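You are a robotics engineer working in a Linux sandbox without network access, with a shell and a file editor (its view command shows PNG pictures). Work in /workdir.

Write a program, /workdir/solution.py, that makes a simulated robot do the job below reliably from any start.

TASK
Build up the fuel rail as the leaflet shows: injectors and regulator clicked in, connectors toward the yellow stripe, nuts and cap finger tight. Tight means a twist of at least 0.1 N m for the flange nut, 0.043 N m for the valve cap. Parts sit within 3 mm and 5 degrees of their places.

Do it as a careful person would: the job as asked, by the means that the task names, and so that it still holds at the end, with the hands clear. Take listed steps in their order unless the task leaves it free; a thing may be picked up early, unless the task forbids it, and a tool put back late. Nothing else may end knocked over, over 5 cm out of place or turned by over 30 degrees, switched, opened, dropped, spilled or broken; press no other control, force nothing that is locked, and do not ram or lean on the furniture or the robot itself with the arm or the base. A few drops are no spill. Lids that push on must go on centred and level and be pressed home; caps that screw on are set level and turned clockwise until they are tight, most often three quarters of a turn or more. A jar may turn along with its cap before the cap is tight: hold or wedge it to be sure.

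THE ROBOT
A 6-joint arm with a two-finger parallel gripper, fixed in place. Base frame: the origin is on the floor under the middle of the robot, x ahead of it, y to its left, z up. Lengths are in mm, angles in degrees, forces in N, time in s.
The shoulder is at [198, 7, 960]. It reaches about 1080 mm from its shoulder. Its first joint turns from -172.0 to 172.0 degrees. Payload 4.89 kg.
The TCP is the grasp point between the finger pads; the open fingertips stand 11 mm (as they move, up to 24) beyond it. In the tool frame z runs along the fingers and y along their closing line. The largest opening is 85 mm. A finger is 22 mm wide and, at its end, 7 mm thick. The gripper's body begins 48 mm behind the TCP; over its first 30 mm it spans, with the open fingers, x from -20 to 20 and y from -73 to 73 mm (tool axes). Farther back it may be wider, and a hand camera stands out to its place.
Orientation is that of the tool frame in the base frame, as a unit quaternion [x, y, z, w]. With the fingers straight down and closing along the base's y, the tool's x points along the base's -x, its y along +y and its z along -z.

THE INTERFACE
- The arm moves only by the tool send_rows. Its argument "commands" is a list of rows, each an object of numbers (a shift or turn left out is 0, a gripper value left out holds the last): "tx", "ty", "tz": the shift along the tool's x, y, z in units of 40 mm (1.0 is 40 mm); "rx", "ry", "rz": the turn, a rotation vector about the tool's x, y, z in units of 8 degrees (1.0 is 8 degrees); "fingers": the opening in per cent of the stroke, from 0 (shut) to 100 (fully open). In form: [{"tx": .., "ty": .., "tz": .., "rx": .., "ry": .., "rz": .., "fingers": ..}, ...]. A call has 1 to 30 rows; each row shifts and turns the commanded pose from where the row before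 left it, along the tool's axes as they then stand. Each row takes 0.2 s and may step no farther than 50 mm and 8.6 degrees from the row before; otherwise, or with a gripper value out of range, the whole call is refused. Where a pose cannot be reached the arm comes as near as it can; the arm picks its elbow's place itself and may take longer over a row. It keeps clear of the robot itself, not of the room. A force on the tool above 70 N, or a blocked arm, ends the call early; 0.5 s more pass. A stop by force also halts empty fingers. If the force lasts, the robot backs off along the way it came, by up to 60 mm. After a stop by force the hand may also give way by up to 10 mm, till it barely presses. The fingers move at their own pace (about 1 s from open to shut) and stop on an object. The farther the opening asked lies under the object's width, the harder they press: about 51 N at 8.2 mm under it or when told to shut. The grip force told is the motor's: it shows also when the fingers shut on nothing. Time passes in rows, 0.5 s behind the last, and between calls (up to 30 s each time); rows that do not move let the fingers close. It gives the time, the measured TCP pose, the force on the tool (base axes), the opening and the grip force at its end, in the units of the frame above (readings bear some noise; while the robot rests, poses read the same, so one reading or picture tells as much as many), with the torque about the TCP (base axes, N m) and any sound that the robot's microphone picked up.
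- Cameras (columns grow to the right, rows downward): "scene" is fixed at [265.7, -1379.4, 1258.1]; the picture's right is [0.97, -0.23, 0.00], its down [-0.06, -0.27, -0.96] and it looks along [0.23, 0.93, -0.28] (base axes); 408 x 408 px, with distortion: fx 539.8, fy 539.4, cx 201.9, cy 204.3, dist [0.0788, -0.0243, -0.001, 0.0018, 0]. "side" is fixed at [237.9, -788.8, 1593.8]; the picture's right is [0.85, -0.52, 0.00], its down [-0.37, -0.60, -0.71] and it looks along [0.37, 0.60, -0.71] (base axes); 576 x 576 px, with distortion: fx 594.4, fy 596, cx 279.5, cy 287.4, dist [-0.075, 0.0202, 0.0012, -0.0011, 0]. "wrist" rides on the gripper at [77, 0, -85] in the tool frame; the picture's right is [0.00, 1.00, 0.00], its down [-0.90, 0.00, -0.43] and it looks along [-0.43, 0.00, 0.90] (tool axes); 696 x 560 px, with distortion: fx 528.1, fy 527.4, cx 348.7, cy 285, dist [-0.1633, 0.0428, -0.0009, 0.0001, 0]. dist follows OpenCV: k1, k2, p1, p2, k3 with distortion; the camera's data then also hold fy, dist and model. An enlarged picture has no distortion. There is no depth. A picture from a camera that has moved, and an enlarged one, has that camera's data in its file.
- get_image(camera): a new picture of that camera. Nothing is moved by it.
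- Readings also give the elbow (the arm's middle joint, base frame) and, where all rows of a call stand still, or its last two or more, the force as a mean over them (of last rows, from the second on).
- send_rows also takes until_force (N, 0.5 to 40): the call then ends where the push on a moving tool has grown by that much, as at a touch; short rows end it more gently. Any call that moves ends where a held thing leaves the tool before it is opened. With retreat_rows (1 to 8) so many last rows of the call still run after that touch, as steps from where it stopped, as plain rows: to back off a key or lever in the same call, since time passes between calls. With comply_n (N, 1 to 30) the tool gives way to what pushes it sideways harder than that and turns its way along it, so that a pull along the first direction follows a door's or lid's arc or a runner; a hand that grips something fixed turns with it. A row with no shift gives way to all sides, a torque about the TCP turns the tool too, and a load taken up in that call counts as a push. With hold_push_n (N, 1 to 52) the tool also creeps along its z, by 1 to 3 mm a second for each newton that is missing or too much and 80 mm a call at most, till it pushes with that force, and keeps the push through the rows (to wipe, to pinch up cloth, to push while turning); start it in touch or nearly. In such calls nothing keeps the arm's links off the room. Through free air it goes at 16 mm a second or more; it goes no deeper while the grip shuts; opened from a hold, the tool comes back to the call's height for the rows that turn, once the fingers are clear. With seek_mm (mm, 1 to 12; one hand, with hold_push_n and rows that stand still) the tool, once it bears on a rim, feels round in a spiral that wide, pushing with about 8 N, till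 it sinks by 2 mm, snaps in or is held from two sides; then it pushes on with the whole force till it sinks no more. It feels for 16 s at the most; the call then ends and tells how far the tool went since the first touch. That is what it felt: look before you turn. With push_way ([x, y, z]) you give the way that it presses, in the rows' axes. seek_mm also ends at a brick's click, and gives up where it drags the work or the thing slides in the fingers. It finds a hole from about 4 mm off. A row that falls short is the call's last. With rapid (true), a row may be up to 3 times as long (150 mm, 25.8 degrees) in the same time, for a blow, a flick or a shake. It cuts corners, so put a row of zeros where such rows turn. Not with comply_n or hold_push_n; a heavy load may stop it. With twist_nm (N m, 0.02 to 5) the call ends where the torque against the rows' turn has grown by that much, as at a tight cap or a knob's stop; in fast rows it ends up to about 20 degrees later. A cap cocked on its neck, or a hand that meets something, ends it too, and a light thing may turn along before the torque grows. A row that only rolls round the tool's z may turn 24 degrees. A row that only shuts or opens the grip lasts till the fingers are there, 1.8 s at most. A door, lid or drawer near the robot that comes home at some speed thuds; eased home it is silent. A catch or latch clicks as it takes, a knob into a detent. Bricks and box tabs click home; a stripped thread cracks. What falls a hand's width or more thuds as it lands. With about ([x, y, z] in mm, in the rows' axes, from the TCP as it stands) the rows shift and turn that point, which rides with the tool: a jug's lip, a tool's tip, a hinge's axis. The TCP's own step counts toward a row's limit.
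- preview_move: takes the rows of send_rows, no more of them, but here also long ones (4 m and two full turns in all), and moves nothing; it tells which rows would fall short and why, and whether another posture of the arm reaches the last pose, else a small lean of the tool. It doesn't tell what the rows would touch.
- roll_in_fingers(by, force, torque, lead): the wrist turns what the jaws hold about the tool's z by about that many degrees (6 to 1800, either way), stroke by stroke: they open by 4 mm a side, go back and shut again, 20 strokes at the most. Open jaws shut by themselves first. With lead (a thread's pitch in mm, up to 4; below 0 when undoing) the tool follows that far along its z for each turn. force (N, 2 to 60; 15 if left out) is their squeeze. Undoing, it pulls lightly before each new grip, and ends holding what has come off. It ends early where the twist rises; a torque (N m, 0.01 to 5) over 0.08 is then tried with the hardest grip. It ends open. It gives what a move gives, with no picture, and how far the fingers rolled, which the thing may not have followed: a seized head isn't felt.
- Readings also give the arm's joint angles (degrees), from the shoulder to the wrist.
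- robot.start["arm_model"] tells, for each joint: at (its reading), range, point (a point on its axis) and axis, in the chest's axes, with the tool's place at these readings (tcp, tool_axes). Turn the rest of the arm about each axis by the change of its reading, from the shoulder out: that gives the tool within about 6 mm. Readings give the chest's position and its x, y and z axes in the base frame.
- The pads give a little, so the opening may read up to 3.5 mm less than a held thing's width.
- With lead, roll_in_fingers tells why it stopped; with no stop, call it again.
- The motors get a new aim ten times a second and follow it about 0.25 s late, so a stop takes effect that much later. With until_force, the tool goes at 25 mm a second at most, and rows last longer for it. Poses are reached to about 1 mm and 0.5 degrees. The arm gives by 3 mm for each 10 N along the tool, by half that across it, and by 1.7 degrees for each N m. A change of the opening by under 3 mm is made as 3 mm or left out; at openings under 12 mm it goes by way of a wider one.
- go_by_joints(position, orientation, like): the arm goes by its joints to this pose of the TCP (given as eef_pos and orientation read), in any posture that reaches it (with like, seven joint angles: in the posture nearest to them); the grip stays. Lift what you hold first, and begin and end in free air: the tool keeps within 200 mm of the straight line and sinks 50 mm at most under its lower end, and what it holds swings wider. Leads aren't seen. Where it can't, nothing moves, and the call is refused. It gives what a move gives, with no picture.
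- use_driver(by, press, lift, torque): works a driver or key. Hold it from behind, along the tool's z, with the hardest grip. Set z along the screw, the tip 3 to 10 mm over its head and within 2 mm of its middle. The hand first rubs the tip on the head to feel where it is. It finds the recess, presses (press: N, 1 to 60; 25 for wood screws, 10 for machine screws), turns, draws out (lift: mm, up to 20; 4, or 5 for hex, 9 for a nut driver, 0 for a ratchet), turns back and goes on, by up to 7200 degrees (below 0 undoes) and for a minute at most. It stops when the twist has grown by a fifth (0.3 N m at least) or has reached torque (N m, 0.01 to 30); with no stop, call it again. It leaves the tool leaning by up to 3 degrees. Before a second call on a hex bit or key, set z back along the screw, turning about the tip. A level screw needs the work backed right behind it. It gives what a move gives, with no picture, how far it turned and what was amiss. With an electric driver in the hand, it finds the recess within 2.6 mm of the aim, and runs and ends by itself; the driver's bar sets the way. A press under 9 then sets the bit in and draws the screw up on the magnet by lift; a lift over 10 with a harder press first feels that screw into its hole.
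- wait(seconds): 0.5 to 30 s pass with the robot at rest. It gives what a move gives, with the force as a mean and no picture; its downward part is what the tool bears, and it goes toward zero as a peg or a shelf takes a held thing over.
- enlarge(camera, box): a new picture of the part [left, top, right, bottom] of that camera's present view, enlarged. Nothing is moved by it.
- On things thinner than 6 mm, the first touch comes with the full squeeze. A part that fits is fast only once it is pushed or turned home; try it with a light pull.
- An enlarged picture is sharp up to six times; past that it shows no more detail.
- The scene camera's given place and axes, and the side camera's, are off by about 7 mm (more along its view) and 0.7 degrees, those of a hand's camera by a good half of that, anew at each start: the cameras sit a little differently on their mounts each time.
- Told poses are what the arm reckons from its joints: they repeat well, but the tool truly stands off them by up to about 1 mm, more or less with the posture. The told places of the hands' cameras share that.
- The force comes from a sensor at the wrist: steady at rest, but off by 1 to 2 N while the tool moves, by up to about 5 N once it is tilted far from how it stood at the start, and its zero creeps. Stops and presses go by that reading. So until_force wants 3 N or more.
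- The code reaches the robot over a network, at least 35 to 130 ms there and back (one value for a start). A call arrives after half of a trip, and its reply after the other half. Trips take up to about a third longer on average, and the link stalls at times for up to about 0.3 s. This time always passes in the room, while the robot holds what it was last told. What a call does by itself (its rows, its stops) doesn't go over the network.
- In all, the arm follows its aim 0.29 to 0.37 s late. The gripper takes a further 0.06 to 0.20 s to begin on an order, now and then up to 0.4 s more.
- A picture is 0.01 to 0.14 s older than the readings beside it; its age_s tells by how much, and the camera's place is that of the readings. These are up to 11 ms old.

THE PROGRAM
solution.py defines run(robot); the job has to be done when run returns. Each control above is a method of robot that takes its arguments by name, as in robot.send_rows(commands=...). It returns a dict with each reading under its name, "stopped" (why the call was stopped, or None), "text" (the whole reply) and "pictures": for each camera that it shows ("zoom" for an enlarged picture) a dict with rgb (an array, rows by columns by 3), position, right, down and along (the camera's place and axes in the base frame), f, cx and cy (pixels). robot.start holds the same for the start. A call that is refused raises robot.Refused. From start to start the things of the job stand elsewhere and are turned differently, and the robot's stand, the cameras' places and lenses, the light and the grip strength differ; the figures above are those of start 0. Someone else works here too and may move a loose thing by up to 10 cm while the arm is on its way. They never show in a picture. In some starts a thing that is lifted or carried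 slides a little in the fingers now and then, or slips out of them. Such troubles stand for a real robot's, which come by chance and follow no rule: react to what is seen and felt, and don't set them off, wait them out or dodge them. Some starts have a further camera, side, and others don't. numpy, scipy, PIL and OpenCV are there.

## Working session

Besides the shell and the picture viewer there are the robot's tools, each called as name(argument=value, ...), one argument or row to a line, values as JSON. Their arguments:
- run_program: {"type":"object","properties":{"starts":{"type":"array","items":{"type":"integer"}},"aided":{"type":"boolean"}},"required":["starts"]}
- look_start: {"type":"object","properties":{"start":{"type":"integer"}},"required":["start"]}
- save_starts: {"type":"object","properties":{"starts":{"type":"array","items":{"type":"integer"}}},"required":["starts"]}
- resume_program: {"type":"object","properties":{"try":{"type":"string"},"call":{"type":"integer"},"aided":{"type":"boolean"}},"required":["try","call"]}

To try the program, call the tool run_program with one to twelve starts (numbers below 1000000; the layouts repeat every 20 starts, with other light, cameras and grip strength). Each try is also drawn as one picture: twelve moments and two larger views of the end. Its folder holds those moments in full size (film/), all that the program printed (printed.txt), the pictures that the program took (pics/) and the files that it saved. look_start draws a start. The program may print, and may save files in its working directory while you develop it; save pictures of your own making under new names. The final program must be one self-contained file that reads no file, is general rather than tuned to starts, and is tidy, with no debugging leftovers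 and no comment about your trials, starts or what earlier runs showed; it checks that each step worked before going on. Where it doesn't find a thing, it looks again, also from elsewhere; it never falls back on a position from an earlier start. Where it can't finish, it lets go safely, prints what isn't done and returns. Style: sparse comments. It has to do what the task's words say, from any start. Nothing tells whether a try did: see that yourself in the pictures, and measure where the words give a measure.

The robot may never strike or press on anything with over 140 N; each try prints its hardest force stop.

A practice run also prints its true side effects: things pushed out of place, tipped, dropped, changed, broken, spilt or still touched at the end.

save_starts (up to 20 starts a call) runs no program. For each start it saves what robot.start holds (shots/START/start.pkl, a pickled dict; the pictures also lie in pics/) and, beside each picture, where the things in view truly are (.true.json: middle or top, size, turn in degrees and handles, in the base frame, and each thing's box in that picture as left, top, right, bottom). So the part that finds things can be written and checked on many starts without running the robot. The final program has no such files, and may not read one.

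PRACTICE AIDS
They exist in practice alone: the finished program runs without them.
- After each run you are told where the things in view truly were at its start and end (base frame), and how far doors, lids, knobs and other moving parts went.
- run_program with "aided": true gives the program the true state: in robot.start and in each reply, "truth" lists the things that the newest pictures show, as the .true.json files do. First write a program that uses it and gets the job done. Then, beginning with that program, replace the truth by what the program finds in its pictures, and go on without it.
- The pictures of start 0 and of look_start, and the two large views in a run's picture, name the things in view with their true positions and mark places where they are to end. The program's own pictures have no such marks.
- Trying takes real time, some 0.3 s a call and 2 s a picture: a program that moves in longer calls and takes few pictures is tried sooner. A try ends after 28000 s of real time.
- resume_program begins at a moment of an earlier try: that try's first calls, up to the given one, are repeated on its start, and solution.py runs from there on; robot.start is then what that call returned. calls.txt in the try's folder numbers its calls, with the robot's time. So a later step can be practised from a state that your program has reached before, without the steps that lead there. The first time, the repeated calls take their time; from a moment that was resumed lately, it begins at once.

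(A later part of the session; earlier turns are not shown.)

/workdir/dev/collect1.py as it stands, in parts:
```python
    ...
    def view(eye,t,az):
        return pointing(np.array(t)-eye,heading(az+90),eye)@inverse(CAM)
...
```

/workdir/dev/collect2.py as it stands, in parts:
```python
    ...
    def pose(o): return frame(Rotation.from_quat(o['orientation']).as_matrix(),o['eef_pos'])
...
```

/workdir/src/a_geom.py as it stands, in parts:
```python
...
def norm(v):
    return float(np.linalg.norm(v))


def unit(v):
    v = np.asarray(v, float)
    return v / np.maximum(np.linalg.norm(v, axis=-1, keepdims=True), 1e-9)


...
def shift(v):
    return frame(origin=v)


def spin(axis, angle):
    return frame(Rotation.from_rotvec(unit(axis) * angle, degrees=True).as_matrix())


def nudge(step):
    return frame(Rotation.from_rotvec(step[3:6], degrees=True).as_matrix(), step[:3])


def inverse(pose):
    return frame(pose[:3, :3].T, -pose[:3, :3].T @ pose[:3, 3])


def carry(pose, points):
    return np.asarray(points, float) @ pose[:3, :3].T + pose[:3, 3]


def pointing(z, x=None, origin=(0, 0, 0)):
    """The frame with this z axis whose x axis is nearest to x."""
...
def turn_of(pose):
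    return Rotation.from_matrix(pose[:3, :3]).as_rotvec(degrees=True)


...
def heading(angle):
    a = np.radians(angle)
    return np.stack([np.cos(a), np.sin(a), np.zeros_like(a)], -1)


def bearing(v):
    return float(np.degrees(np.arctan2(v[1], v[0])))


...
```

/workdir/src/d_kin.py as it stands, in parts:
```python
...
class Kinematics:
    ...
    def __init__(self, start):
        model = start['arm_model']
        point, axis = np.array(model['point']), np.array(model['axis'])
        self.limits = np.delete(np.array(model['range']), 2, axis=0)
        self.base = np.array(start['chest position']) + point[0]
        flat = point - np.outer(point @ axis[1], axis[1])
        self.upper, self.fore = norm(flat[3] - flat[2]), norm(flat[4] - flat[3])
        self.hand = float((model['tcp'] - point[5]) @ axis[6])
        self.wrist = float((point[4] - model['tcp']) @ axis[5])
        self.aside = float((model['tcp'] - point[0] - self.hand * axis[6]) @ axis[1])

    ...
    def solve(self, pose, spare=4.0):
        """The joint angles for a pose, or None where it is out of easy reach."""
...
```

View /tmp/a.png

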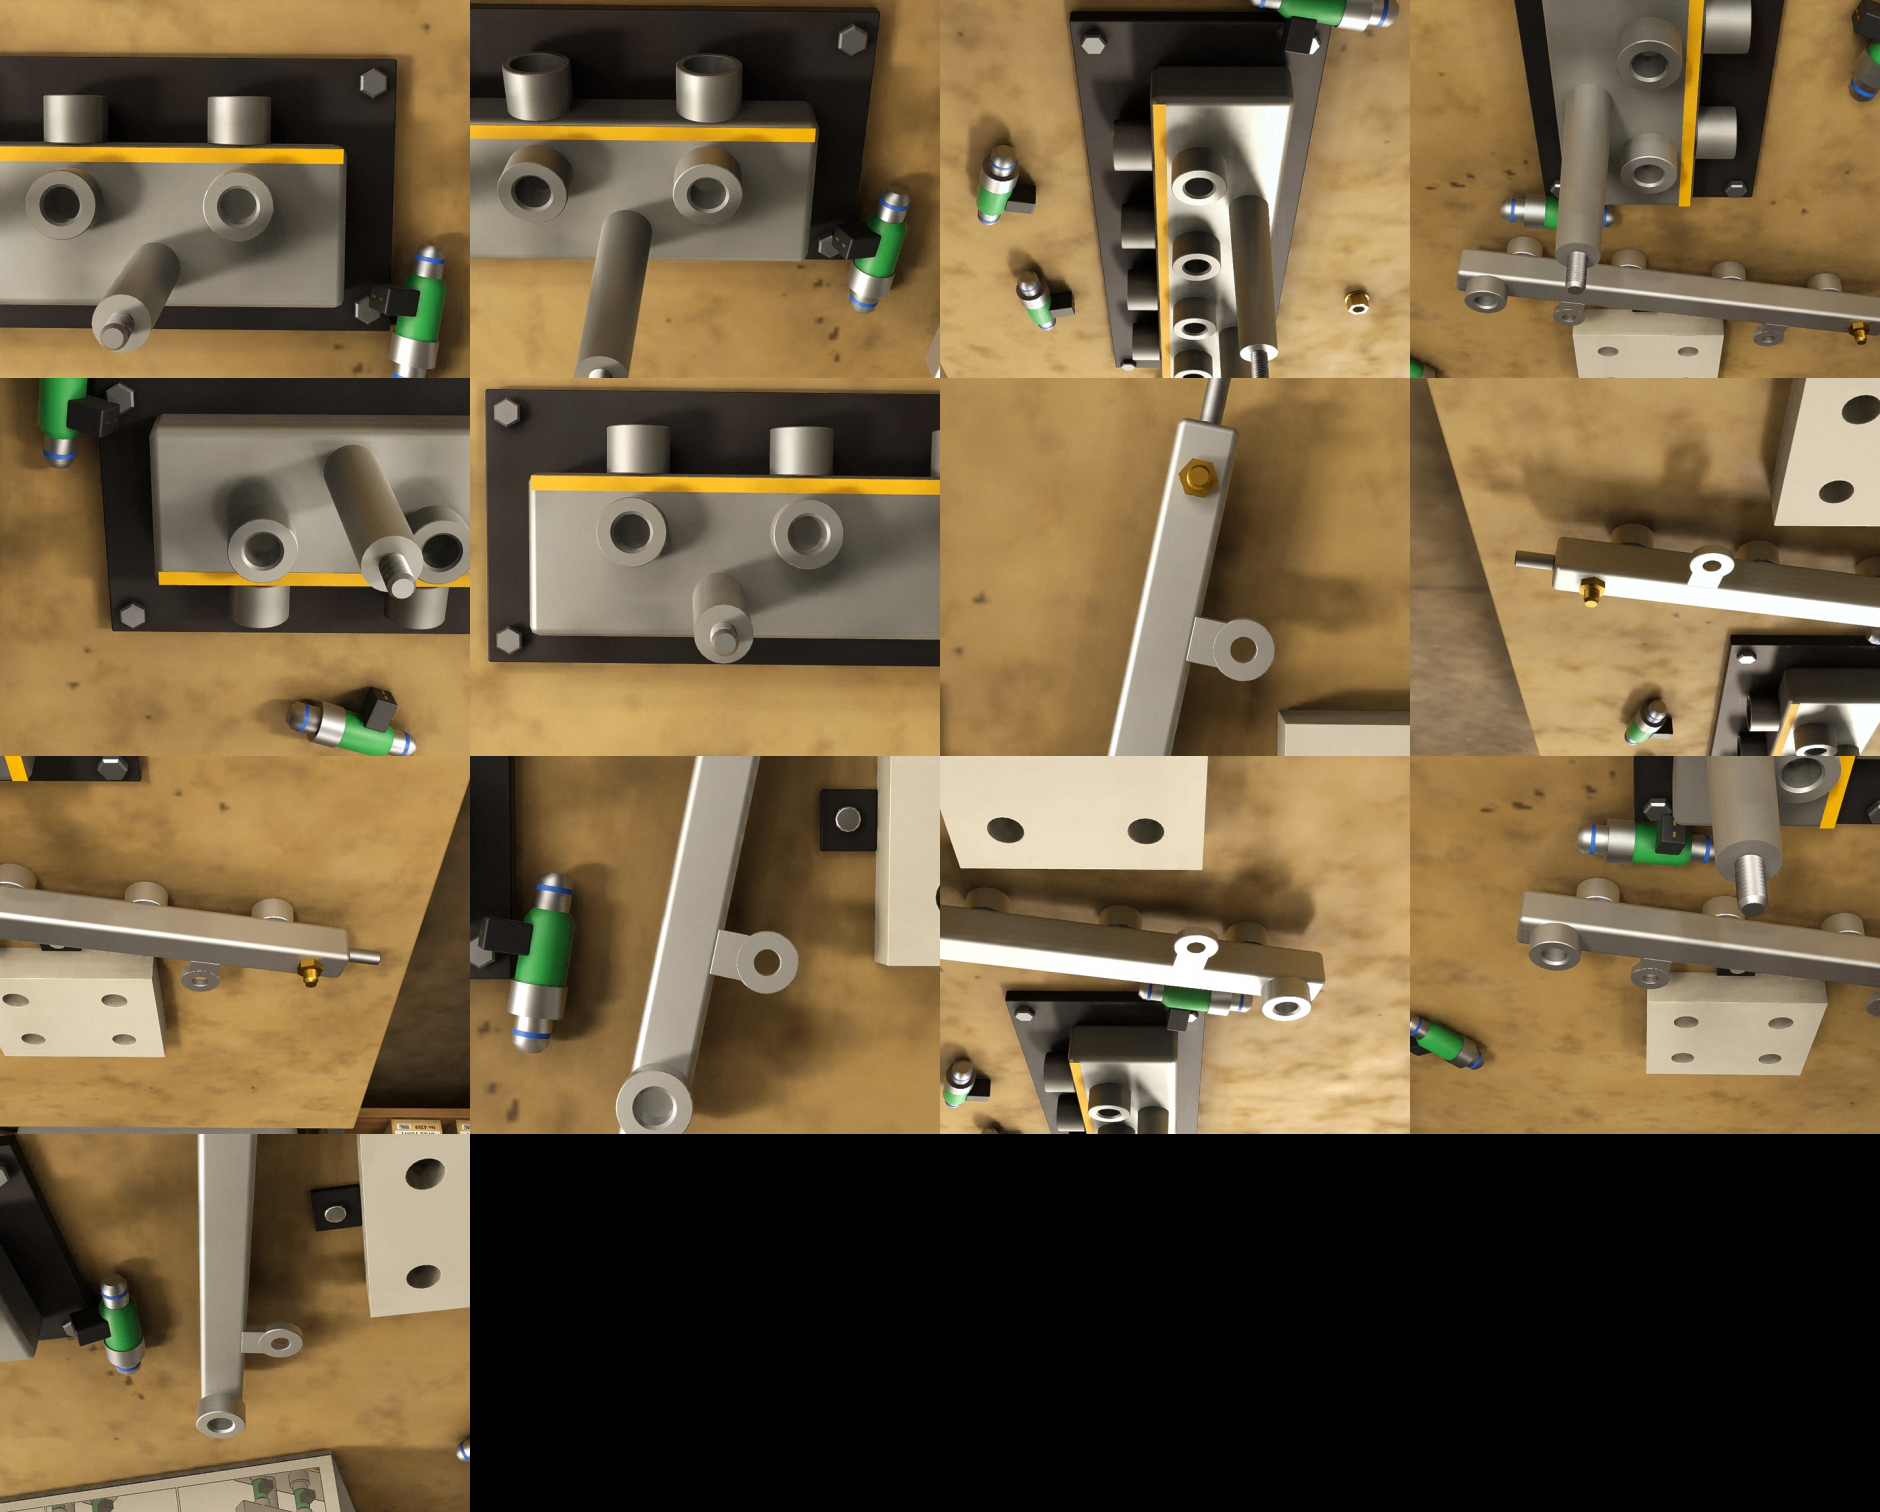

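```bash
cd /workdir; cat > src/b_solids.py <<'EOF'
# ---------------------------------------------------------------- solid models

NOTHING, STEEL, GREEN, BLUE, BRASS, BLACK, WHITE, YELLOW = range(8)
FACES = 18


@dataclass
class Solids:
    """Convex bodies, each with its faces (normal, offset), a ball around it and its stuff."""
    faces: np.ndarray
    balls: np.ndarray
    stuff: np.ndarray

    def at(self, pose):
        normals = self.faces[..., :3] @ pose[:3, :3].T
        offsets = self.faces[..., 3] + normals @ pose[:3, 3]
        balls = np.c_[carry(pose, self.balls[:, :3]), self.balls[:, 3]]
        return Solids(np.concatenate([normals, offsets[..., None]], -1), balls, self.stuff)

    def near(self, point, radius):
        keep = np.linalg.norm(self.balls[:, :3] - point, axis=1) < self.balls[:, 3] + radius
        return Solids(self.faces[keep], self.balls[keep], self.stuff[keep])

    @staticmethod
    def join(parts):
        parts = [Solids(np.zeros((0, FACES, 4)), np.zeros((0, 4)), np.zeros(0, int)), *parts]
        return Solids(*(np.concatenate([getattr(p, k) for p in parts]) for k in ('faces', 'balls', 'stuff')))

    def cast(self, eye, rays):
        """How far each ray gets, and the stuff that it meets there."""
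        centres = self.balls[:, :3] - eye
        aside = (centres ** 2).sum(1) - (rays @ centres.T) ** 2
        ray, body = np.nonzero(aside < self.balls[:, 3] ** 2)
        faces = self.faces[body]
        rate = np.einsum('nfk,nk->nf', faces[..., :3], rays[ray])
        rate[np.abs(rate) < 1e-9] = 1e-9
        t = (faces[..., 3] - faces[..., :3] @ eye) / rate
        enter, leave = np.where(rate < 0, t, -1e9).max(1), np.where(rate > 0, t, 1e9).min(1)
        order = np.flatnonzero((enter < leave) & (enter > 0))
        order = order[np.argsort(-enter[order])]
        depth, stuff = np.full(len(rays), np.inf), np.full(len(rays), NOTHING)
        depth[ray[order]], stuff[ray[order]] = enter[order], self.stuff[body[order]]
        return depth, stuff

    def clearance(self, balls, far=25.0):
        """The least gap between the bodies and some balls (x, y, z, radius), up to far."""
        apart = ((balls[:, :3] ** 2).sum(1)[:, None] + (self.balls[:, :3] ** 2).sum(1)
                 - 2 * balls[:, :3] @ self.balls[:, :3].T)
        ball, body = np.nonzero(apart < (balls[:, 3:] + self.balls[:, 3] + far) ** 2)
        faces = self.faces[body]
        gaps = (np.einsum('nfk,nk->nf', faces[..., :3], balls[ball, :3]) - faces[..., 3]).max(1)
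        return float(np.min(gaps - balls[ball, 3], initial=far))


class Shape:
    """A thing in its own frame: bodies, the edges that a camera sees, and points on its skin."""

    def __init__(self):
        self.bodies, self.lines, self.rings, self.cones, self.patches = [], [], [], [], []

    def body(self, lower, upper, stuff, place):
        """The body between two polygons with their corners counter-clockwise."""
        lower, upper = carry(place, lower), carry(place, upper)
        sides = unit(np.cross(np.roll(lower, -1, 0) - lower, upper - lower))
        axis = unit(np.cross(lower[1] - lower[0], lower[2] - lower[1]))
        normals = np.vstack([sides, -axis, axis])
        offsets = (normals * np.vstack([lower, lower[0], upper[0]])).sum(1)
        corners = np.vstack([lower, upper])
        middle = corners.mean(0)
        ball = np.r_[middle, np.linalg.norm(corners - middle, axis=1).max()]
        self.bodies.append(Solids(np.resize(np.c_[normals, offsets], (1, FACES, 4)), ball[None], np.array([stuff])))
        pitch = max(3.0, ball[3] / 10)
        for a, b, c, d, normal in zip(lower, np.roll(lower, -1, 0), upper, np.roll(upper, -1, 0), sides):
            self.patch(a, b, c, d, normal, stuff, pitch)
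        for polygon, normal in ((lower, -axis), (upper, axis)):
            half = len(polygon) // 2
            for i in range(half - 1):
                self.patch(polygon[i], polygon[i + 1], polygon[-1 - i], polygon[-2 - i], normal, stuff, pitch)
        return lower, upper

    def patch(self, a, b, c, d, normal, stuff, pitch):
        wide, long = (norm(b - a) + norm(d - c)) / 2, (norm(c - a) + norm(d - b)) / 2
        n, m = (max(1, round(size / pitch)) for size in (wide, long))
        u, v = (g.reshape(-1, 1) for g in np.meshgrid((np.arange(n) + 0.5) / n, (np.arange(m) + 0.5) / m))
        points = (a + u * (b - a)) * (1 - v) + (c + u * (d - c)) * v
        self.patches.append(np.c_[points, np.tile([*normal, stuff, wide * long / (n * m)], (n * m, 1))])

    def prism(self, outline, z0, z1, stuff, place=np.eye(4), edges=True):
        outline = np.asarray(outline, float)
        lower, upper = self.body(*(np.c_[outline, np.full(len(outline), z)] for z in (z0, z1)), stuff, place)
        if edges:
            for a, b in ((lower, np.roll(lower, -1, 0)), (upper, np.roll(upper, -1, 0)), (lower, upper)):
                self.lines += zip(a, b)

    def box(self, xs, ys, zs, stuff, place=np.eye(4), edges=True):
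        (x0, x1), (y0, y1) = sorted(xs), sorted(ys)
        self.prism([(x0, y0), (x1, y0), (x1, y1), (x0, y1)], *zs, stuff, place, edges)

    def hexagon(self, flats, z0, z1, stuff, place=np.eye(4), edges=True):
        self.prism(flats / np.sqrt(3) * heading(np.arange(0, 360, 60))[:, :2], z0, z1, stuff, place, edges)

    def turned(self, profile, stuff, place=np.eye(4), edges=True):
        """A body of revolution through the points (radius, height)."""
        circle = heading(np.arange(FACES - 2) * 360 / (FACES - 2))
        for (r0, z0), (r1, z1) in zip(profile, profile[1:]):
            self.body(r0 * circle + z0 * Z, r1 * circle + z1 * Z, stuff, place)
            if edges:
                self.cones.append((place, r0, z0, r1, z1))
        for r, z in profile if edges else ():
            self.ring(r, z, place)

    def ring(self, radius, z, place=np.eye(4), sunk=0.0):
        self.rings.append((place @ shift(z * Z), radius, sunk))

    def hole(self, radius, z, place=np.eye(4)):
        self.turned([(radius, z - 0.1), (radius, z + 0.05)], BLACK, place, edges=False)
        self.ring(radius, z, place)

    def done(self):
        self.solids = Solids.join(self.bodies)
        skin = np.vstack(self.patches)
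        outside = skin[:, :3] + 0.3 * skin[:, 3:6]
        gaps = (np.einsum('bfk,nk->nbf', self.solids.faces[..., :3], outside) - self.solids.faces[..., 3]).max(2)
        self.skin = skin[gaps.min(1) > 0]
        return self

    def edges(self, eye, pitch):
        """Rows (point, tangent, sunk) on every edge and on the outlines seen from the eye."""
        lines = list(self.lines)
        for place, r0, z0, r1, z1 in self.cones:
            e = carry(inverse(place), eye)
            cosine = (r0 + (r1 - r0) / (z1 - z0) * (e[2] - z0)) / max(np.hypot(e[0], e[1]), 1e-6)
            if abs(cosine) < 1:
                for way in heading(bearing(e) + np.degrees(np.arccos(cosine)) * np.array([-1, 1])):
                    lines.append(carry(place, [r0 * way + z0 * Z, r1 * way + z1 * Z]))
        rows = [np.zeros((0, 7))]
        for a, b in lines:
            n = min(round(norm(b - a) / pitch), 30)
            u = (np.arange(n)[:, None] + 1) / (n + 1)
            rows.append(np.c_[a + u * (b - a), np.tile([*unit(b - a), 0], (n, 1))])
        for place, radius, sunk in self.rings:
            angles = np.linspace(0, 360, int(np.clip(6.3 * radius / pitch, 8, 60)), endpoint=False)
            tangents = heading(angles + 90) @ place[:3, :3].T
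            rows.append(np.c_[carry(place, radius * heading(angles)), tangents, np.full(len(angles), sunk)])
        return np.vstack(rows)


EOF
cat > src/e_vision.py <<'EOF'
# ---------------------------------------------------------------- pictures

class View:
    """A picture with its lens, the told place of its camera and the place of the tool."""

    def __init__(self, picture, tool=None, gap=None):
        self.rgb = cv2.GaussianBlur(np.asarray(picture['rgb'], np.float32), (0, 0), 0.8)
        self.told = pointing(picture['along'], picture['right'], picture['position'])
        self.camera, self.tool, self.gap = self.told, tool, gap
        self.focal = np.array([picture['f'], picture.get('fy', picture['f'])])
        self.centre = np.array([picture['cx'], picture['cy']])
        self.dist = np.array(picture.get('dist', np.zeros(5)), float)
        self.size = np.array(self.rgb.shape[1::-1])
        self.tints = None

    @property
    def eye(self):
        return self.camera[:3, 3]

    def project(self, points, camera=None):
        camera = self.camera if camera is None else camera
        local = (points - camera[:3, 3]) @ camera[:3, :3]
        flat = np.clip(local[..., :2] / np.maximum(local[..., 2:], 1e-3), -1.2, 1.2)
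        k1, k2, p1, p2, k3 = self.dist
        x, y = flat[..., 0], flat[..., 1]
        r2 = x * x + y * y
        gain = 1 + r2 * (k1 + r2 * (k2 + r2 * k3))
        bent = np.stack([x * gain + 2 * p1 * x * y + p2 * (r2 + 2 * x * x),
                         y * gain + 2 * p2 * x * y + p1 * (r2 + 2 * y * y)], -1)
        return bent * self.focal + self.centre

    def ray(self, pixel):
        matrix = np.array([[self.focal[0], 0, self.centre[0]], [0, self.focal[1], self.centre[1]], [0, 0, 1]])
        flat = cv2.undistortPoints(np.array(pixel, float).reshape(1, 1, 2), matrix, self.dist)
        return unit(self.camera[:3, :3] @ np.r_[flat.ravel(), 1])

    def on_level(self, pixel, z):
        ray = self.ray(pixel)
        return self.eye + ray * (z - self.eye[2]) / min(ray[2], -0.05)

    def shows(self, pixels, border=2):
        return np.all((pixels >= border) & (pixels <= self.size - 1 - border), axis=-1)


def sample(image, pixels):
    return cv2.remap(image, pixels.astype(np.float32), None, cv2.INTER_LINEAR, borderMode=cv2.BORDER_REPLICATE)


@dataclass
class Match:
    """Edge points of a shape, and the lines in a picture on which they were found."""
    view: View
    points: np.ndarray
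    normals: np.ndarray
    offsets: np.ndarray
    weights: np.ndarray
    scale: float
    sought: float

    def misses(self, pose, camera=None):
        pixels = self.view.project(carry(pose, self.points), camera)
        return ((pixels * self.normals).sum(1) - self.offsets) / self.scale


def match_edges(view, shape, pose, others, reach):
    """Seeks the shape's visible edges in a picture, up to reach (mm) from where the pose puts them."""
    scale = view.focal[0] / max(norm(carry(pose, shape.solids.balls[:, :3].mean(0)) - view.eye), 50)
    rows = shape.edges(carry(inverse(pose), view.eye), max(0.7, 5 / scale))
    rows = rows[view.shows(view.project(carry(pose, rows[:, :3])), 4)]
    points, tangents = carry(pose, rows[:, :3]), rows[:, 3:6] @ pose[:3, :3].T
    distance, rays = np.linalg.norm(points - view.eye, axis=1), unit(points - view.eye)
    across = unit(np.cross(rays, tangents))
    solids = Solids.join([shape.solids.at(pose), others])
    sides = [solids.cast(view.eye, unit(points + way * 0.6 * across - view.eye)) for way in (-1, 1)]
    hidden = solids.cast(view.eye, rays)[0] < distance - 0.5 - 2 * rows[:, 6]
    keep = ~hidden & (np.abs((rays * tangents).sum(1)) < 0.95)
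    if keep.sum() < 5:
        return Match(view, np.zeros((0, 3)), np.zeros((0, 2)), np.zeros(0), np.zeros(0), scale, 0.0)
    rows, points, tangents, across = rows[keep], points[keep], tangents[keep], across[keep]
    before, after = sides[0][1][keep], sides[1][1][keep]

    pixels = view.project(points)
    along = unit(view.project(points + 0.1 * tangents) - pixels)
    normals = along[:, ::-1] * [1, -1]
    normals *= np.sign(((view.project(points + 0.1 * across) - pixels) * normals).sum(1))[:, None]
    span = max(2.0, reach * scale)
    steps = np.arange(-int(span) - 4, int(span) + 5)
    grid = pixels[:, None] + steps[:, None] * normals[:, None]
    colours = np.sqrt(sum(sample(view.rgb, grid + k * along[:, None]) for k in (-1.5, 0, 1.5)) / 3 + 10)
    slope = np.linalg.norm(np.gradient(colours, axis=1), axis=2)
    slope[~view.shows(grid)] = 0

    known = ((before > STEEL) | (after > STEEL)) & (before != after)
    gate = np.ones_like(slope)
    if view.tints is not None:
        fall = np.zeros_like(slope)
        for stuff in set(before[known]) | set(after[known]):
            if stuff > STEEL:
                tint = sample(view.tints[stuff], grid)
                sign = (before == stuff).astype(float) - (after == stuff)
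                fall += sign[:, None] * (np.roll(tint, 2, 1) - np.roll(tint, -2, 1))
        gate[known] = np.clip(0.12 + 1.5 * fall[known], 0.01, 1)
    peak = (slope >= np.roll(slope, 1, 1)) & (slope > np.roll(slope, -1, 1)) & (np.abs(steps) <= span)
    strength = peak * gate * slope / (slope + 0.5)
    best = np.argmax(strength * np.exp(-(steps / span) ** 2), 1).clip(1, len(steps) - 2)
    i = np.arange(len(best))
    left, top, right = slope[i, best - 1], slope[i, best], slope[i, best + 1]
    found = steps[best] + np.clip(0.5 * (left - right) / np.minimum(left - 2 * top + right, -1e-6), -1, 1)
    worth = np.where(known, 1.0, 0.5)
    weights = worth * np.clip(2.5 * (strength[i, best] - 0.1), 0, 1)
    return Match(view, rows[:, :3], normals, (pixels * normals).sum(1) + found, weights, scale, worth.sum())


def least_squares(misses, weights, spread, tolerance, start):
    """Robust Gauss-Newton for parameters that are expected near zero, within their spread."""
    x = start.copy()
    for _ in range(4):
        r = misses(x)
        jacobian = np.column_stack([(misses(x + 1e-3 * e) - r) / 1e-3 for e in np.eye(len(x))])
        w = weights / (1 + (r / tolerance) ** 2) ** 2 / (3 * tolerance) ** 2
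        x -= np.linalg.solve(jacobian.T @ (w[:, None] * jacobian) + np.diag(1 / spread ** 2),
                             jacobian.T @ (w * r) + x / spread ** 2)
    return x


EOF
cat > dev/dims.py <<'EOF'
import sys,pickle,json
exec(''.join(open('/workdir/src/'+f).read() for f in ['a_geom.py','b_solids.py','e_vision.py']))
np.set_printoptions(precision=2,suppress=True,linewidth=150)
NONE=Solids.join([])
def overlay(view,items,scale=1,pitch=1.0):
    im=cv2.resize(np.clip(view.rgb[...,::-1],0,255).astype(np.uint8),None,fx=scale,fy=scale,interpolation=cv2.INTER_CUBIC).copy()
    allso=Solids.join([s.solids.at(p) for s,p in items])
    for s,p in items:
        rows=s.edges(carry(inverse(p),view.eye),pitch); P=carry(p,rows[:,:3])
        if not len(P): continue
        vis=allso.cast(view.eye,unit(P-view.eye))[0]>np.linalg.norm(P-view.eye,axis=1)-0.5-2*rows[:,6]
        for u in (view.project(P[vis])+0.5)*scale-0.5:
            if abs(u).max()<5000: cv2.circle(im,(int(u[0]*16),int(u[1]*16)),16,(255,0,255),-1,cv2.LINE_AA,4)
    return im
def sheet(ims,cols,w,path='/tmp/a.png'):
    ims=[cv2.resize(i,(w,int(w*560/696)),interpolation=cv2.INTER_AREA) for i in ims]
    while len(ims)%cols: ims.append(ims[0]*0)
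    cv2.imwrite(path,np.vstack([np.hstack(ims[i:i+cols]) for i in range(0,len(ims),cols)]))
class D(dict): __getattr__=dict.__getitem__
def man(d):
    s=Shape()
    s.box((-d.pl,d.pl),(d.py0,d.py1),(0,d.pz),BLACK)
    s.box((-d.bl+d.bo,d.bl+d.bo),(d.by0,d.by1),(d.pz,d.bz),STEEL,edges=False)
    s.box((-d.sl+d.so,d.sl+d.so),(d.sy0,d.sy1),(d.sz-0.3,d.sz),YELLOW)
    for k in (-1.5,-.5,.5,1.5):
        at=shift([k*d.pitch+d.bx,0,0])
        s.turned([(d.br,d.bz),(d.br,d.bt)],STEEL,at); s.ring(d.cr,d.bt,at); s.ring(d.hr,d.hz,at,2)
        s.turned([(d.qr,-d.by0),(d.qr,d.ql)],STEEL,at@shift([0,0,d.qz])@spin(X,90))
    for k in (-1,1):
        at=shift([k*d.px+d.bx,d.py,0])
        s.turned([(d.pr0,d.bz),(d.pr,d.pt)],STEEL,at); s.turned([(d.sr,d.pt),(d.sr,d.st-1),(d.sr2,d.st)],STEEL,at)
    return s.done()
MAN=D(pl=165,py0=-57.5,py1=57.5,pz=8,bl=142,bo=0,by0=-22,by1=43,bz=30,sl=142,so=0,sy0=-22,sy1=-16,sz=30.5,pitch=67,bx=0,br=13,bt=42,cr=9,hr=7.3,hz=40.5,qr=13,ql=42,qz=20,px=67,py=28,pr0=10,pr=9,pt=115,sr=4,st=130,sr2=3.2)
def fit_dims(build,d,pose,views,reaches,corr=None,fixed=(),pose_spread=(20,20,.01,.001,.001,10),sp=3.,wobble=0.25):
    keys=[k for k in d if k not in fixed]; nv=len(views)
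    x=np.zeros(len(keys)+12+3*nv); spread=np.r_[[sp]*len(keys),pose_spread,[5,5,5,1,1,1] if corr is None else [1e-4]*6,[wobble]*(3*nv)]
    c0=np.eye(4) if corr is None else corr; n=len(keys)
    cur=lambda x:D(d,**{k:d[k]+x[i] for i,k in enumerate(keys)})
    cam=lambda x,i:shift(x[n+12+3*i:n+15+3*i])@views[i].told@c0@nudge(x[n+6:n+12])
    for reach in reaches:
        s=build(cur(x)); P=pose@nudge(x[n:n+6]); x0=x.copy()
        vs=[build(cur(x+1e-3*e)) for e in np.eye(len(x))[:n]]
        M=[];J=[]
        for i,v in enumerate(views):
            v.camera=cam(x,i); m=match_edges(v,s,P,NONE,reach); M.append(m)
            eye=carry(inverse(P),v.eye); pitch=max(.7,5/m.scale); E=s.edges(eye,pitch)[:,:3]
            idx=np.array([np.argmin(np.abs(E-p).sum(1)) for p in m.points],int)
            cols=[]
            for t in vs:
                E2=t.edges(eye,pitch)[:,:3]
                cols.append((E2[idx]-E[idx])/1e-3 if len(E2)==len(E) else np.zeros((len(idx),3)))
            J.append(np.stack(cols,-1) if n else np.zeros((len(idx),3,0)))
        def mis(x):
            P=pose@nudge(x[n:n+6]); out=[]
            for i,(m,j) in enumerate(zip(M,J)):
                out.append(((m.view.project(carry(P,m.points+j@(x[:n]-x0[:n])),cam(x,i))*m.normals).sum(1)-m.offsets)/m.scale)
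            return np.concatenate(out)
        w=np.concatenate([m.weights for m in M]); x=least_squares(mis,w,spread,max(.12,reach/3),x)
        r=mis(x); print(reach,len(r),'med',np.median(np.abs(r[w>.2])).round(3),'inl',(w*(np.abs(r)<.3)).sum()/w.sum())
    for i,v in enumerate(views): v.camera=cam(x,i)
    print({k:round(float(v),2) for k,v in cur(x).items()}); print('corr',x[n+6:n+12],'wob',x[n+12:].reshape(-1,3).std(0))
    P=pose@nudge(x[n:n+6]); print('pose',P[:3,3],turn_of(P))
    return cur(x),P,c0@nudge(x[n+6:n+12])
def load(name,run='007_start0'): return [View(p,p['tool'],p['gap']) for p in pickle.load(open(f'/workdir/runs/{run}/views.pkl','rb'))[name]]
EOF
cat > /tmp/t.py <<'EOF'
exec(open('/workdir/dev/dims.py').read())
V=load('man'); P=shift([610,-162,740])@spin(Z,-90)
print(np.mean([inverse(v.tool)@v.told for v in V],0).round(4).tolist(),np.std([inverse(v.tool)@v.told for v in V],0))
d,P,c=fit_dims(man,MAN,P,V,[8,6,4,3],fixed=list(MAN),wobble=0.01)
pickle.dump((dict(d),P,c),open('/tmp/man.pkl','wb'))
sheet([overlay(V[i],[(man(d),P)],pitch=2) for i in [0,5,10,11,12,15]],3,620)
EOF
time python3 /tmp/t.py
```

```text
[[0.0003, -0.9028, -0.4302, 76.3087], [1.0, 0.0005, -0.0003, -1.1608], [0.0005, -0.4302, 0.9028, -84.6336], [0.0, 0.0, 0.0, 1.0]] [[0.   0.   0.   0.14]
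 [0.   0.   0.   0.24]
 [0.   0.   0.   0.16]
 [0.   0.   0.   0.  ]]
8 17193 med 2.187 inl 0.08238078922630632
6 17234 med 1.788 inl 0.09434958231364117
4 17255 med 1.321 inl 0.12156849390310433
3 17269 med 1.076 inl 0.15473850621735932
{'pl': 165.0, 'py0': -57.5, 'py1': 57.5, 'pz': 8.0, 'bl': 142.0, 'bo': 0.0, 'by0': -22.0, 'by1': 43.0, 'bz': 30.0, 'sl': 142.0, 'so': 0.0, 'sy0': -22.0, 'sy1': -16.0, 'sz': 30.5, 'pitch': 67.0, 'bx': 0.0, 'br': 13.0, 'bt': 42.0, 'cr': 9.0, 'hr': 7.3, 'hz': 40.5, 'qr': 13.0, 'ql': 42.0, 'qz': 20.0, 'px': 67.0, 'py': 28.0, 'pr0': 10.0, 'pr': 9.0, 'pt': 115.0, 'sr': 4.0, 'st': 130.0, 'sr2': 3.2}
corr [-0.68  0.1   4.25  0.13  0.03 -0.53] wob [0. 0. 0.]
pose [ 610.55 -163.88  740.  ] [ -0.    -0.   -89.76]
real	0m7.733s
user	0m9.271s
sys	0m0.255s
```

View /tmp/a.png

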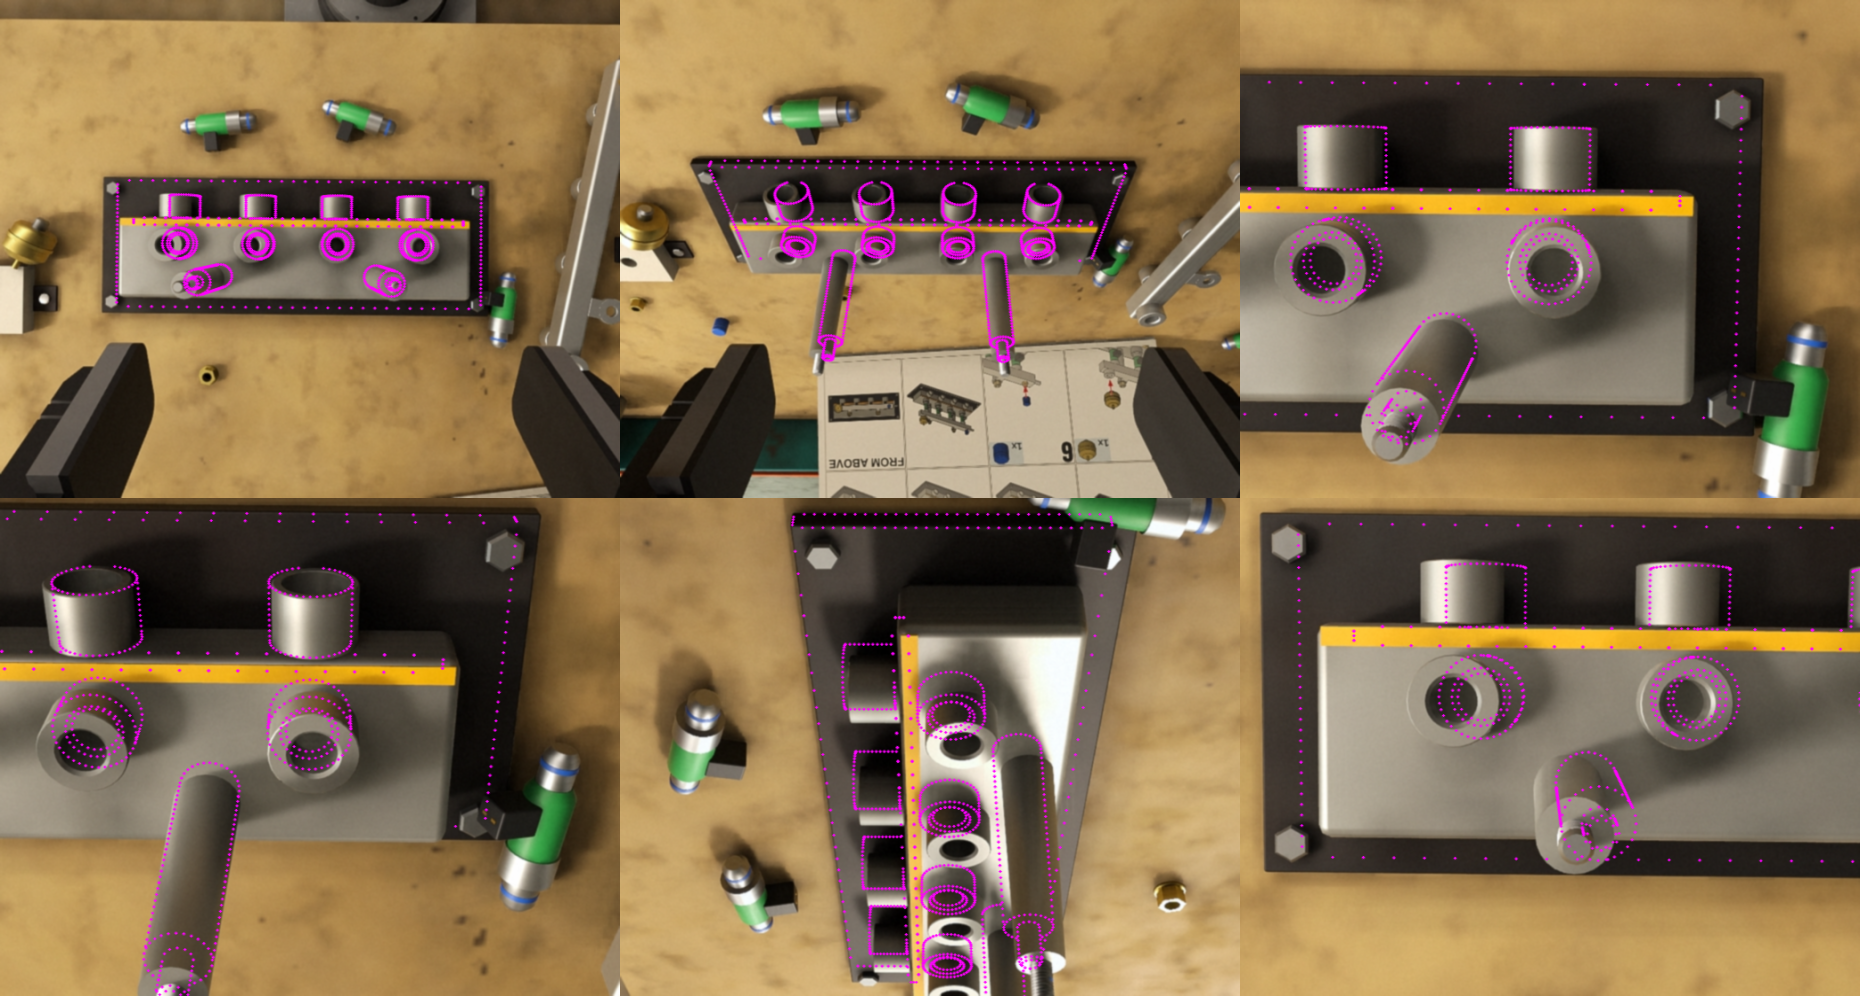

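```bash
cd /workdir; cat > /tmp/t.py <<'EOF'
exec(open('/workdir/dev/dims.py').read())
V=load('man'); P=shift([610.5,-162,740])@spin(Z,-90)
MAN.update(pl=175,py0=-60,py1=60,pitch=70,px=70,bl=150,sl=150,bz=38,sz=38.4,bt=50,hz=48.5,qz=23,pt=128,st=146,br=14,pr=10,pr0=10.5)
d,P,c=fit_dims(man,MAN,P,V,[6,5,4,3,2,1.5,1,.7,.5],fixed=['bl','bo','by1'],sp=5)
pickle.dump((dict(d),P,c),open('/tmp/man.pkl','wb'))
sheet([overlay(V[i],[(man(d),P)],pitch=2) for i in [0,5,10,11,12,15]],3,620)
EOF
time python3 /tmp/t.py
```

```text
6 17369 med 1.612 inl 0.1257970880812923
5 17393 med 1.285 inl 0.17507331795070183
4 17342 med 1.062 inl 0.20565326663517822
3 17346 med 0.855 inl 0.25179884445854134
2 17327 med 0.632 inl 0.3213974570213477
1.5 17290 med 0.552 inl 0.35811403614053267
1 17217 med 0.482 inl 0.3895963707047542
0.7 17174 med 0.439 inl 0.4142710999191001
0.5 17173 med 0.441 inl 0.4183796571420971
{'pl': 174.03, 'py0': -60.16, 'py1': 58.45, 'pz': 7.3, 'bl': 150.0, 'bo': 0.0, 'by0': -19.23, 'by1': 43.0, 'bz': 35.02, 'sl': 148.79, 'so': 0.57, 'sy0': -20.98, 'sy1': -14.78, 'sz': 36.97, 'pitch': 70.03, 'bx': -1.39, 'br': 12.46, 'bt': 49.2, 'cr': 10.14, 'hr': 8.47, 'hz': 48.44, 'qr': 12.05, 'ql': 42.39, 'qz': 22.68, 'px': 70.16, 'py': 27.68, 'pr0': 9.04, 'pr': 9.36, 'pt': 127.69, 'sr': 2.62, 'st': 144.09, 'sr2': 3.21}
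corr [ 2.54  0.71  4.65  0.12 -0.41 -0.56] wob [0.08 0.1  0.05]
pose [ 611.04 -166.18  740.  ] [ -0.    -0.   -89.92]
real	0m46.914s
user	0m50.589s
sys	0m0.274s
```

View /tmp/a.png

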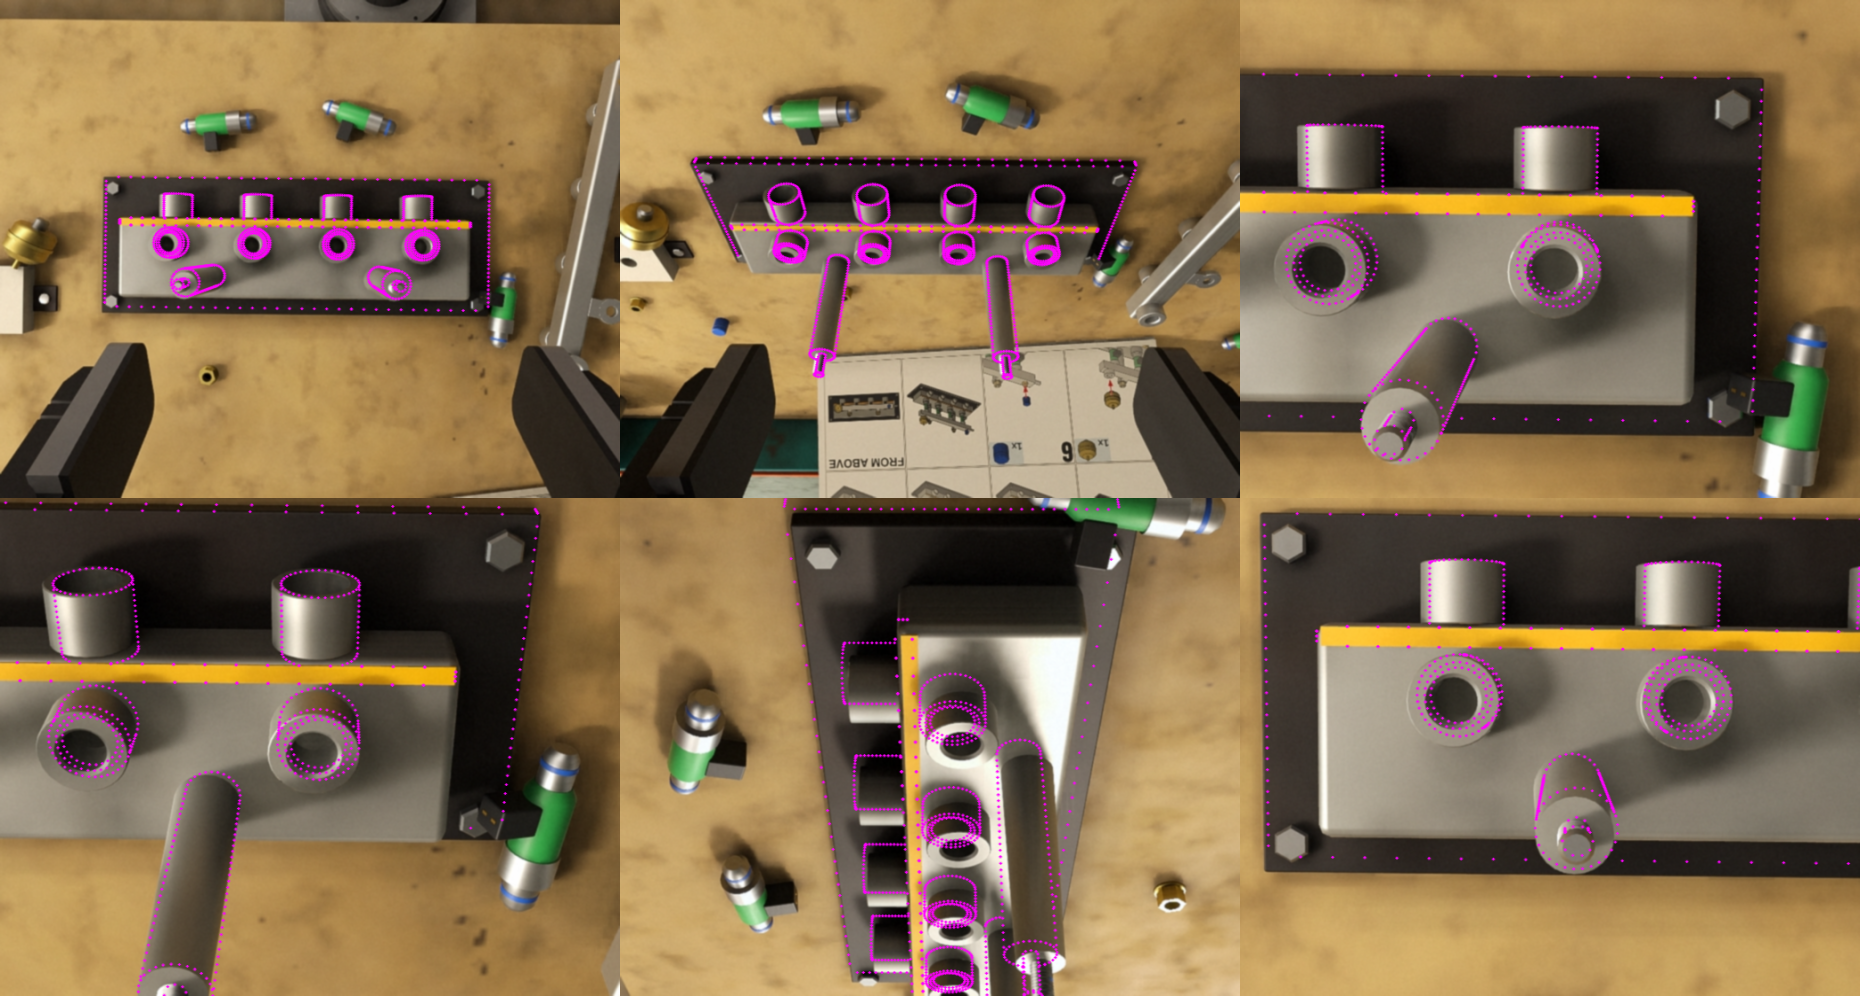

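```bash
cd /workdir; cat > /tmp/t.py <<'EOF'
exec(open('/workdir/dev/dims.py').read())
ims=[]
for s in range(10):
    V=[View(p,p['tool']) for p in pickle.load(open(f'runs/006_start{s}/views.pkl','rb'))]
    line=[]
    for v in V:
        l=np.log(v.rgb+8); b=l[...,2]-(l[...,0]+l[...,1])/2; a=l[...,1]-l[...,0]
        m=(b<-0.3)&(v.rgb[...,0]>np.percentile(v.rgb[...,0],60))
        line.append(np.median(v.rgb[m],0).round().astype(int).tolist())
    print(s,line,np.median(a[m]).round(2),np.median(b[m]).round(2))
    if s in (0,2,4,6,7,9):
        v=V[1]; l=np.log(v.rgb+8); b=l[...,2]-(l[...,0]+l[...,1])/2;m=(b<-0.3)&(v.rgb[...,0]>np.percentile(v.rgb[...,0],60))
        ims.append(cv2.applyColorMap(np.clip(128-(b-np.median(b[m]))*200,0,255).astype(np.uint8),cv2.COLORMAP_TURBO))
sheet(ims,3,620)
EOF
time python3 /tmp/t.py
```

```text
0 [[207, 170, 104], [199, 162, 98], [196, 161, 98], [166, 130, 75]] -0.23 -0.63
1 [[223, 181, 113], [240, 196, 124], [217, 175, 109], [191, 151, 91]] -0.22 -0.58
2 [[159, 139, 91], [162, 140, 92], [150, 130, 85], [133, 114, 72]] -0.14 -0.49
3 [[168, 148, 97], [173, 153, 100], [153, 134, 87], [134, 113, 71]] -0.16 -0.5
4 [[196, 158, 93], [199, 161, 96], [216, 175, 104], [171, 136, 79]] -0.21 -0.61
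5 [[137, 109, 65], [139, 112, 67], [137, 109, 64], [120, 94, 54]] -0.22 -0.61
6 [[191, 161, 98], [186, 157, 95], [186, 157, 96], [161, 133, 78]] -0.18 -0.58
7 [[172, 142, 87], [174, 146, 91], [182, 151, 94], [148, 120, 72]] -0.2 -0.56
8 [[187, 148, 86], [190, 152, 89], [195, 154, 90], [170, 132, 75]] -0.24 -0.64
9 [[194, 162, 97], [214, 179, 110], [219, 182, 111], [189, 154, 92]] -0.19 -0.58
real	0m0.890s
user	0m0.983s
sys	0m0.087s
```

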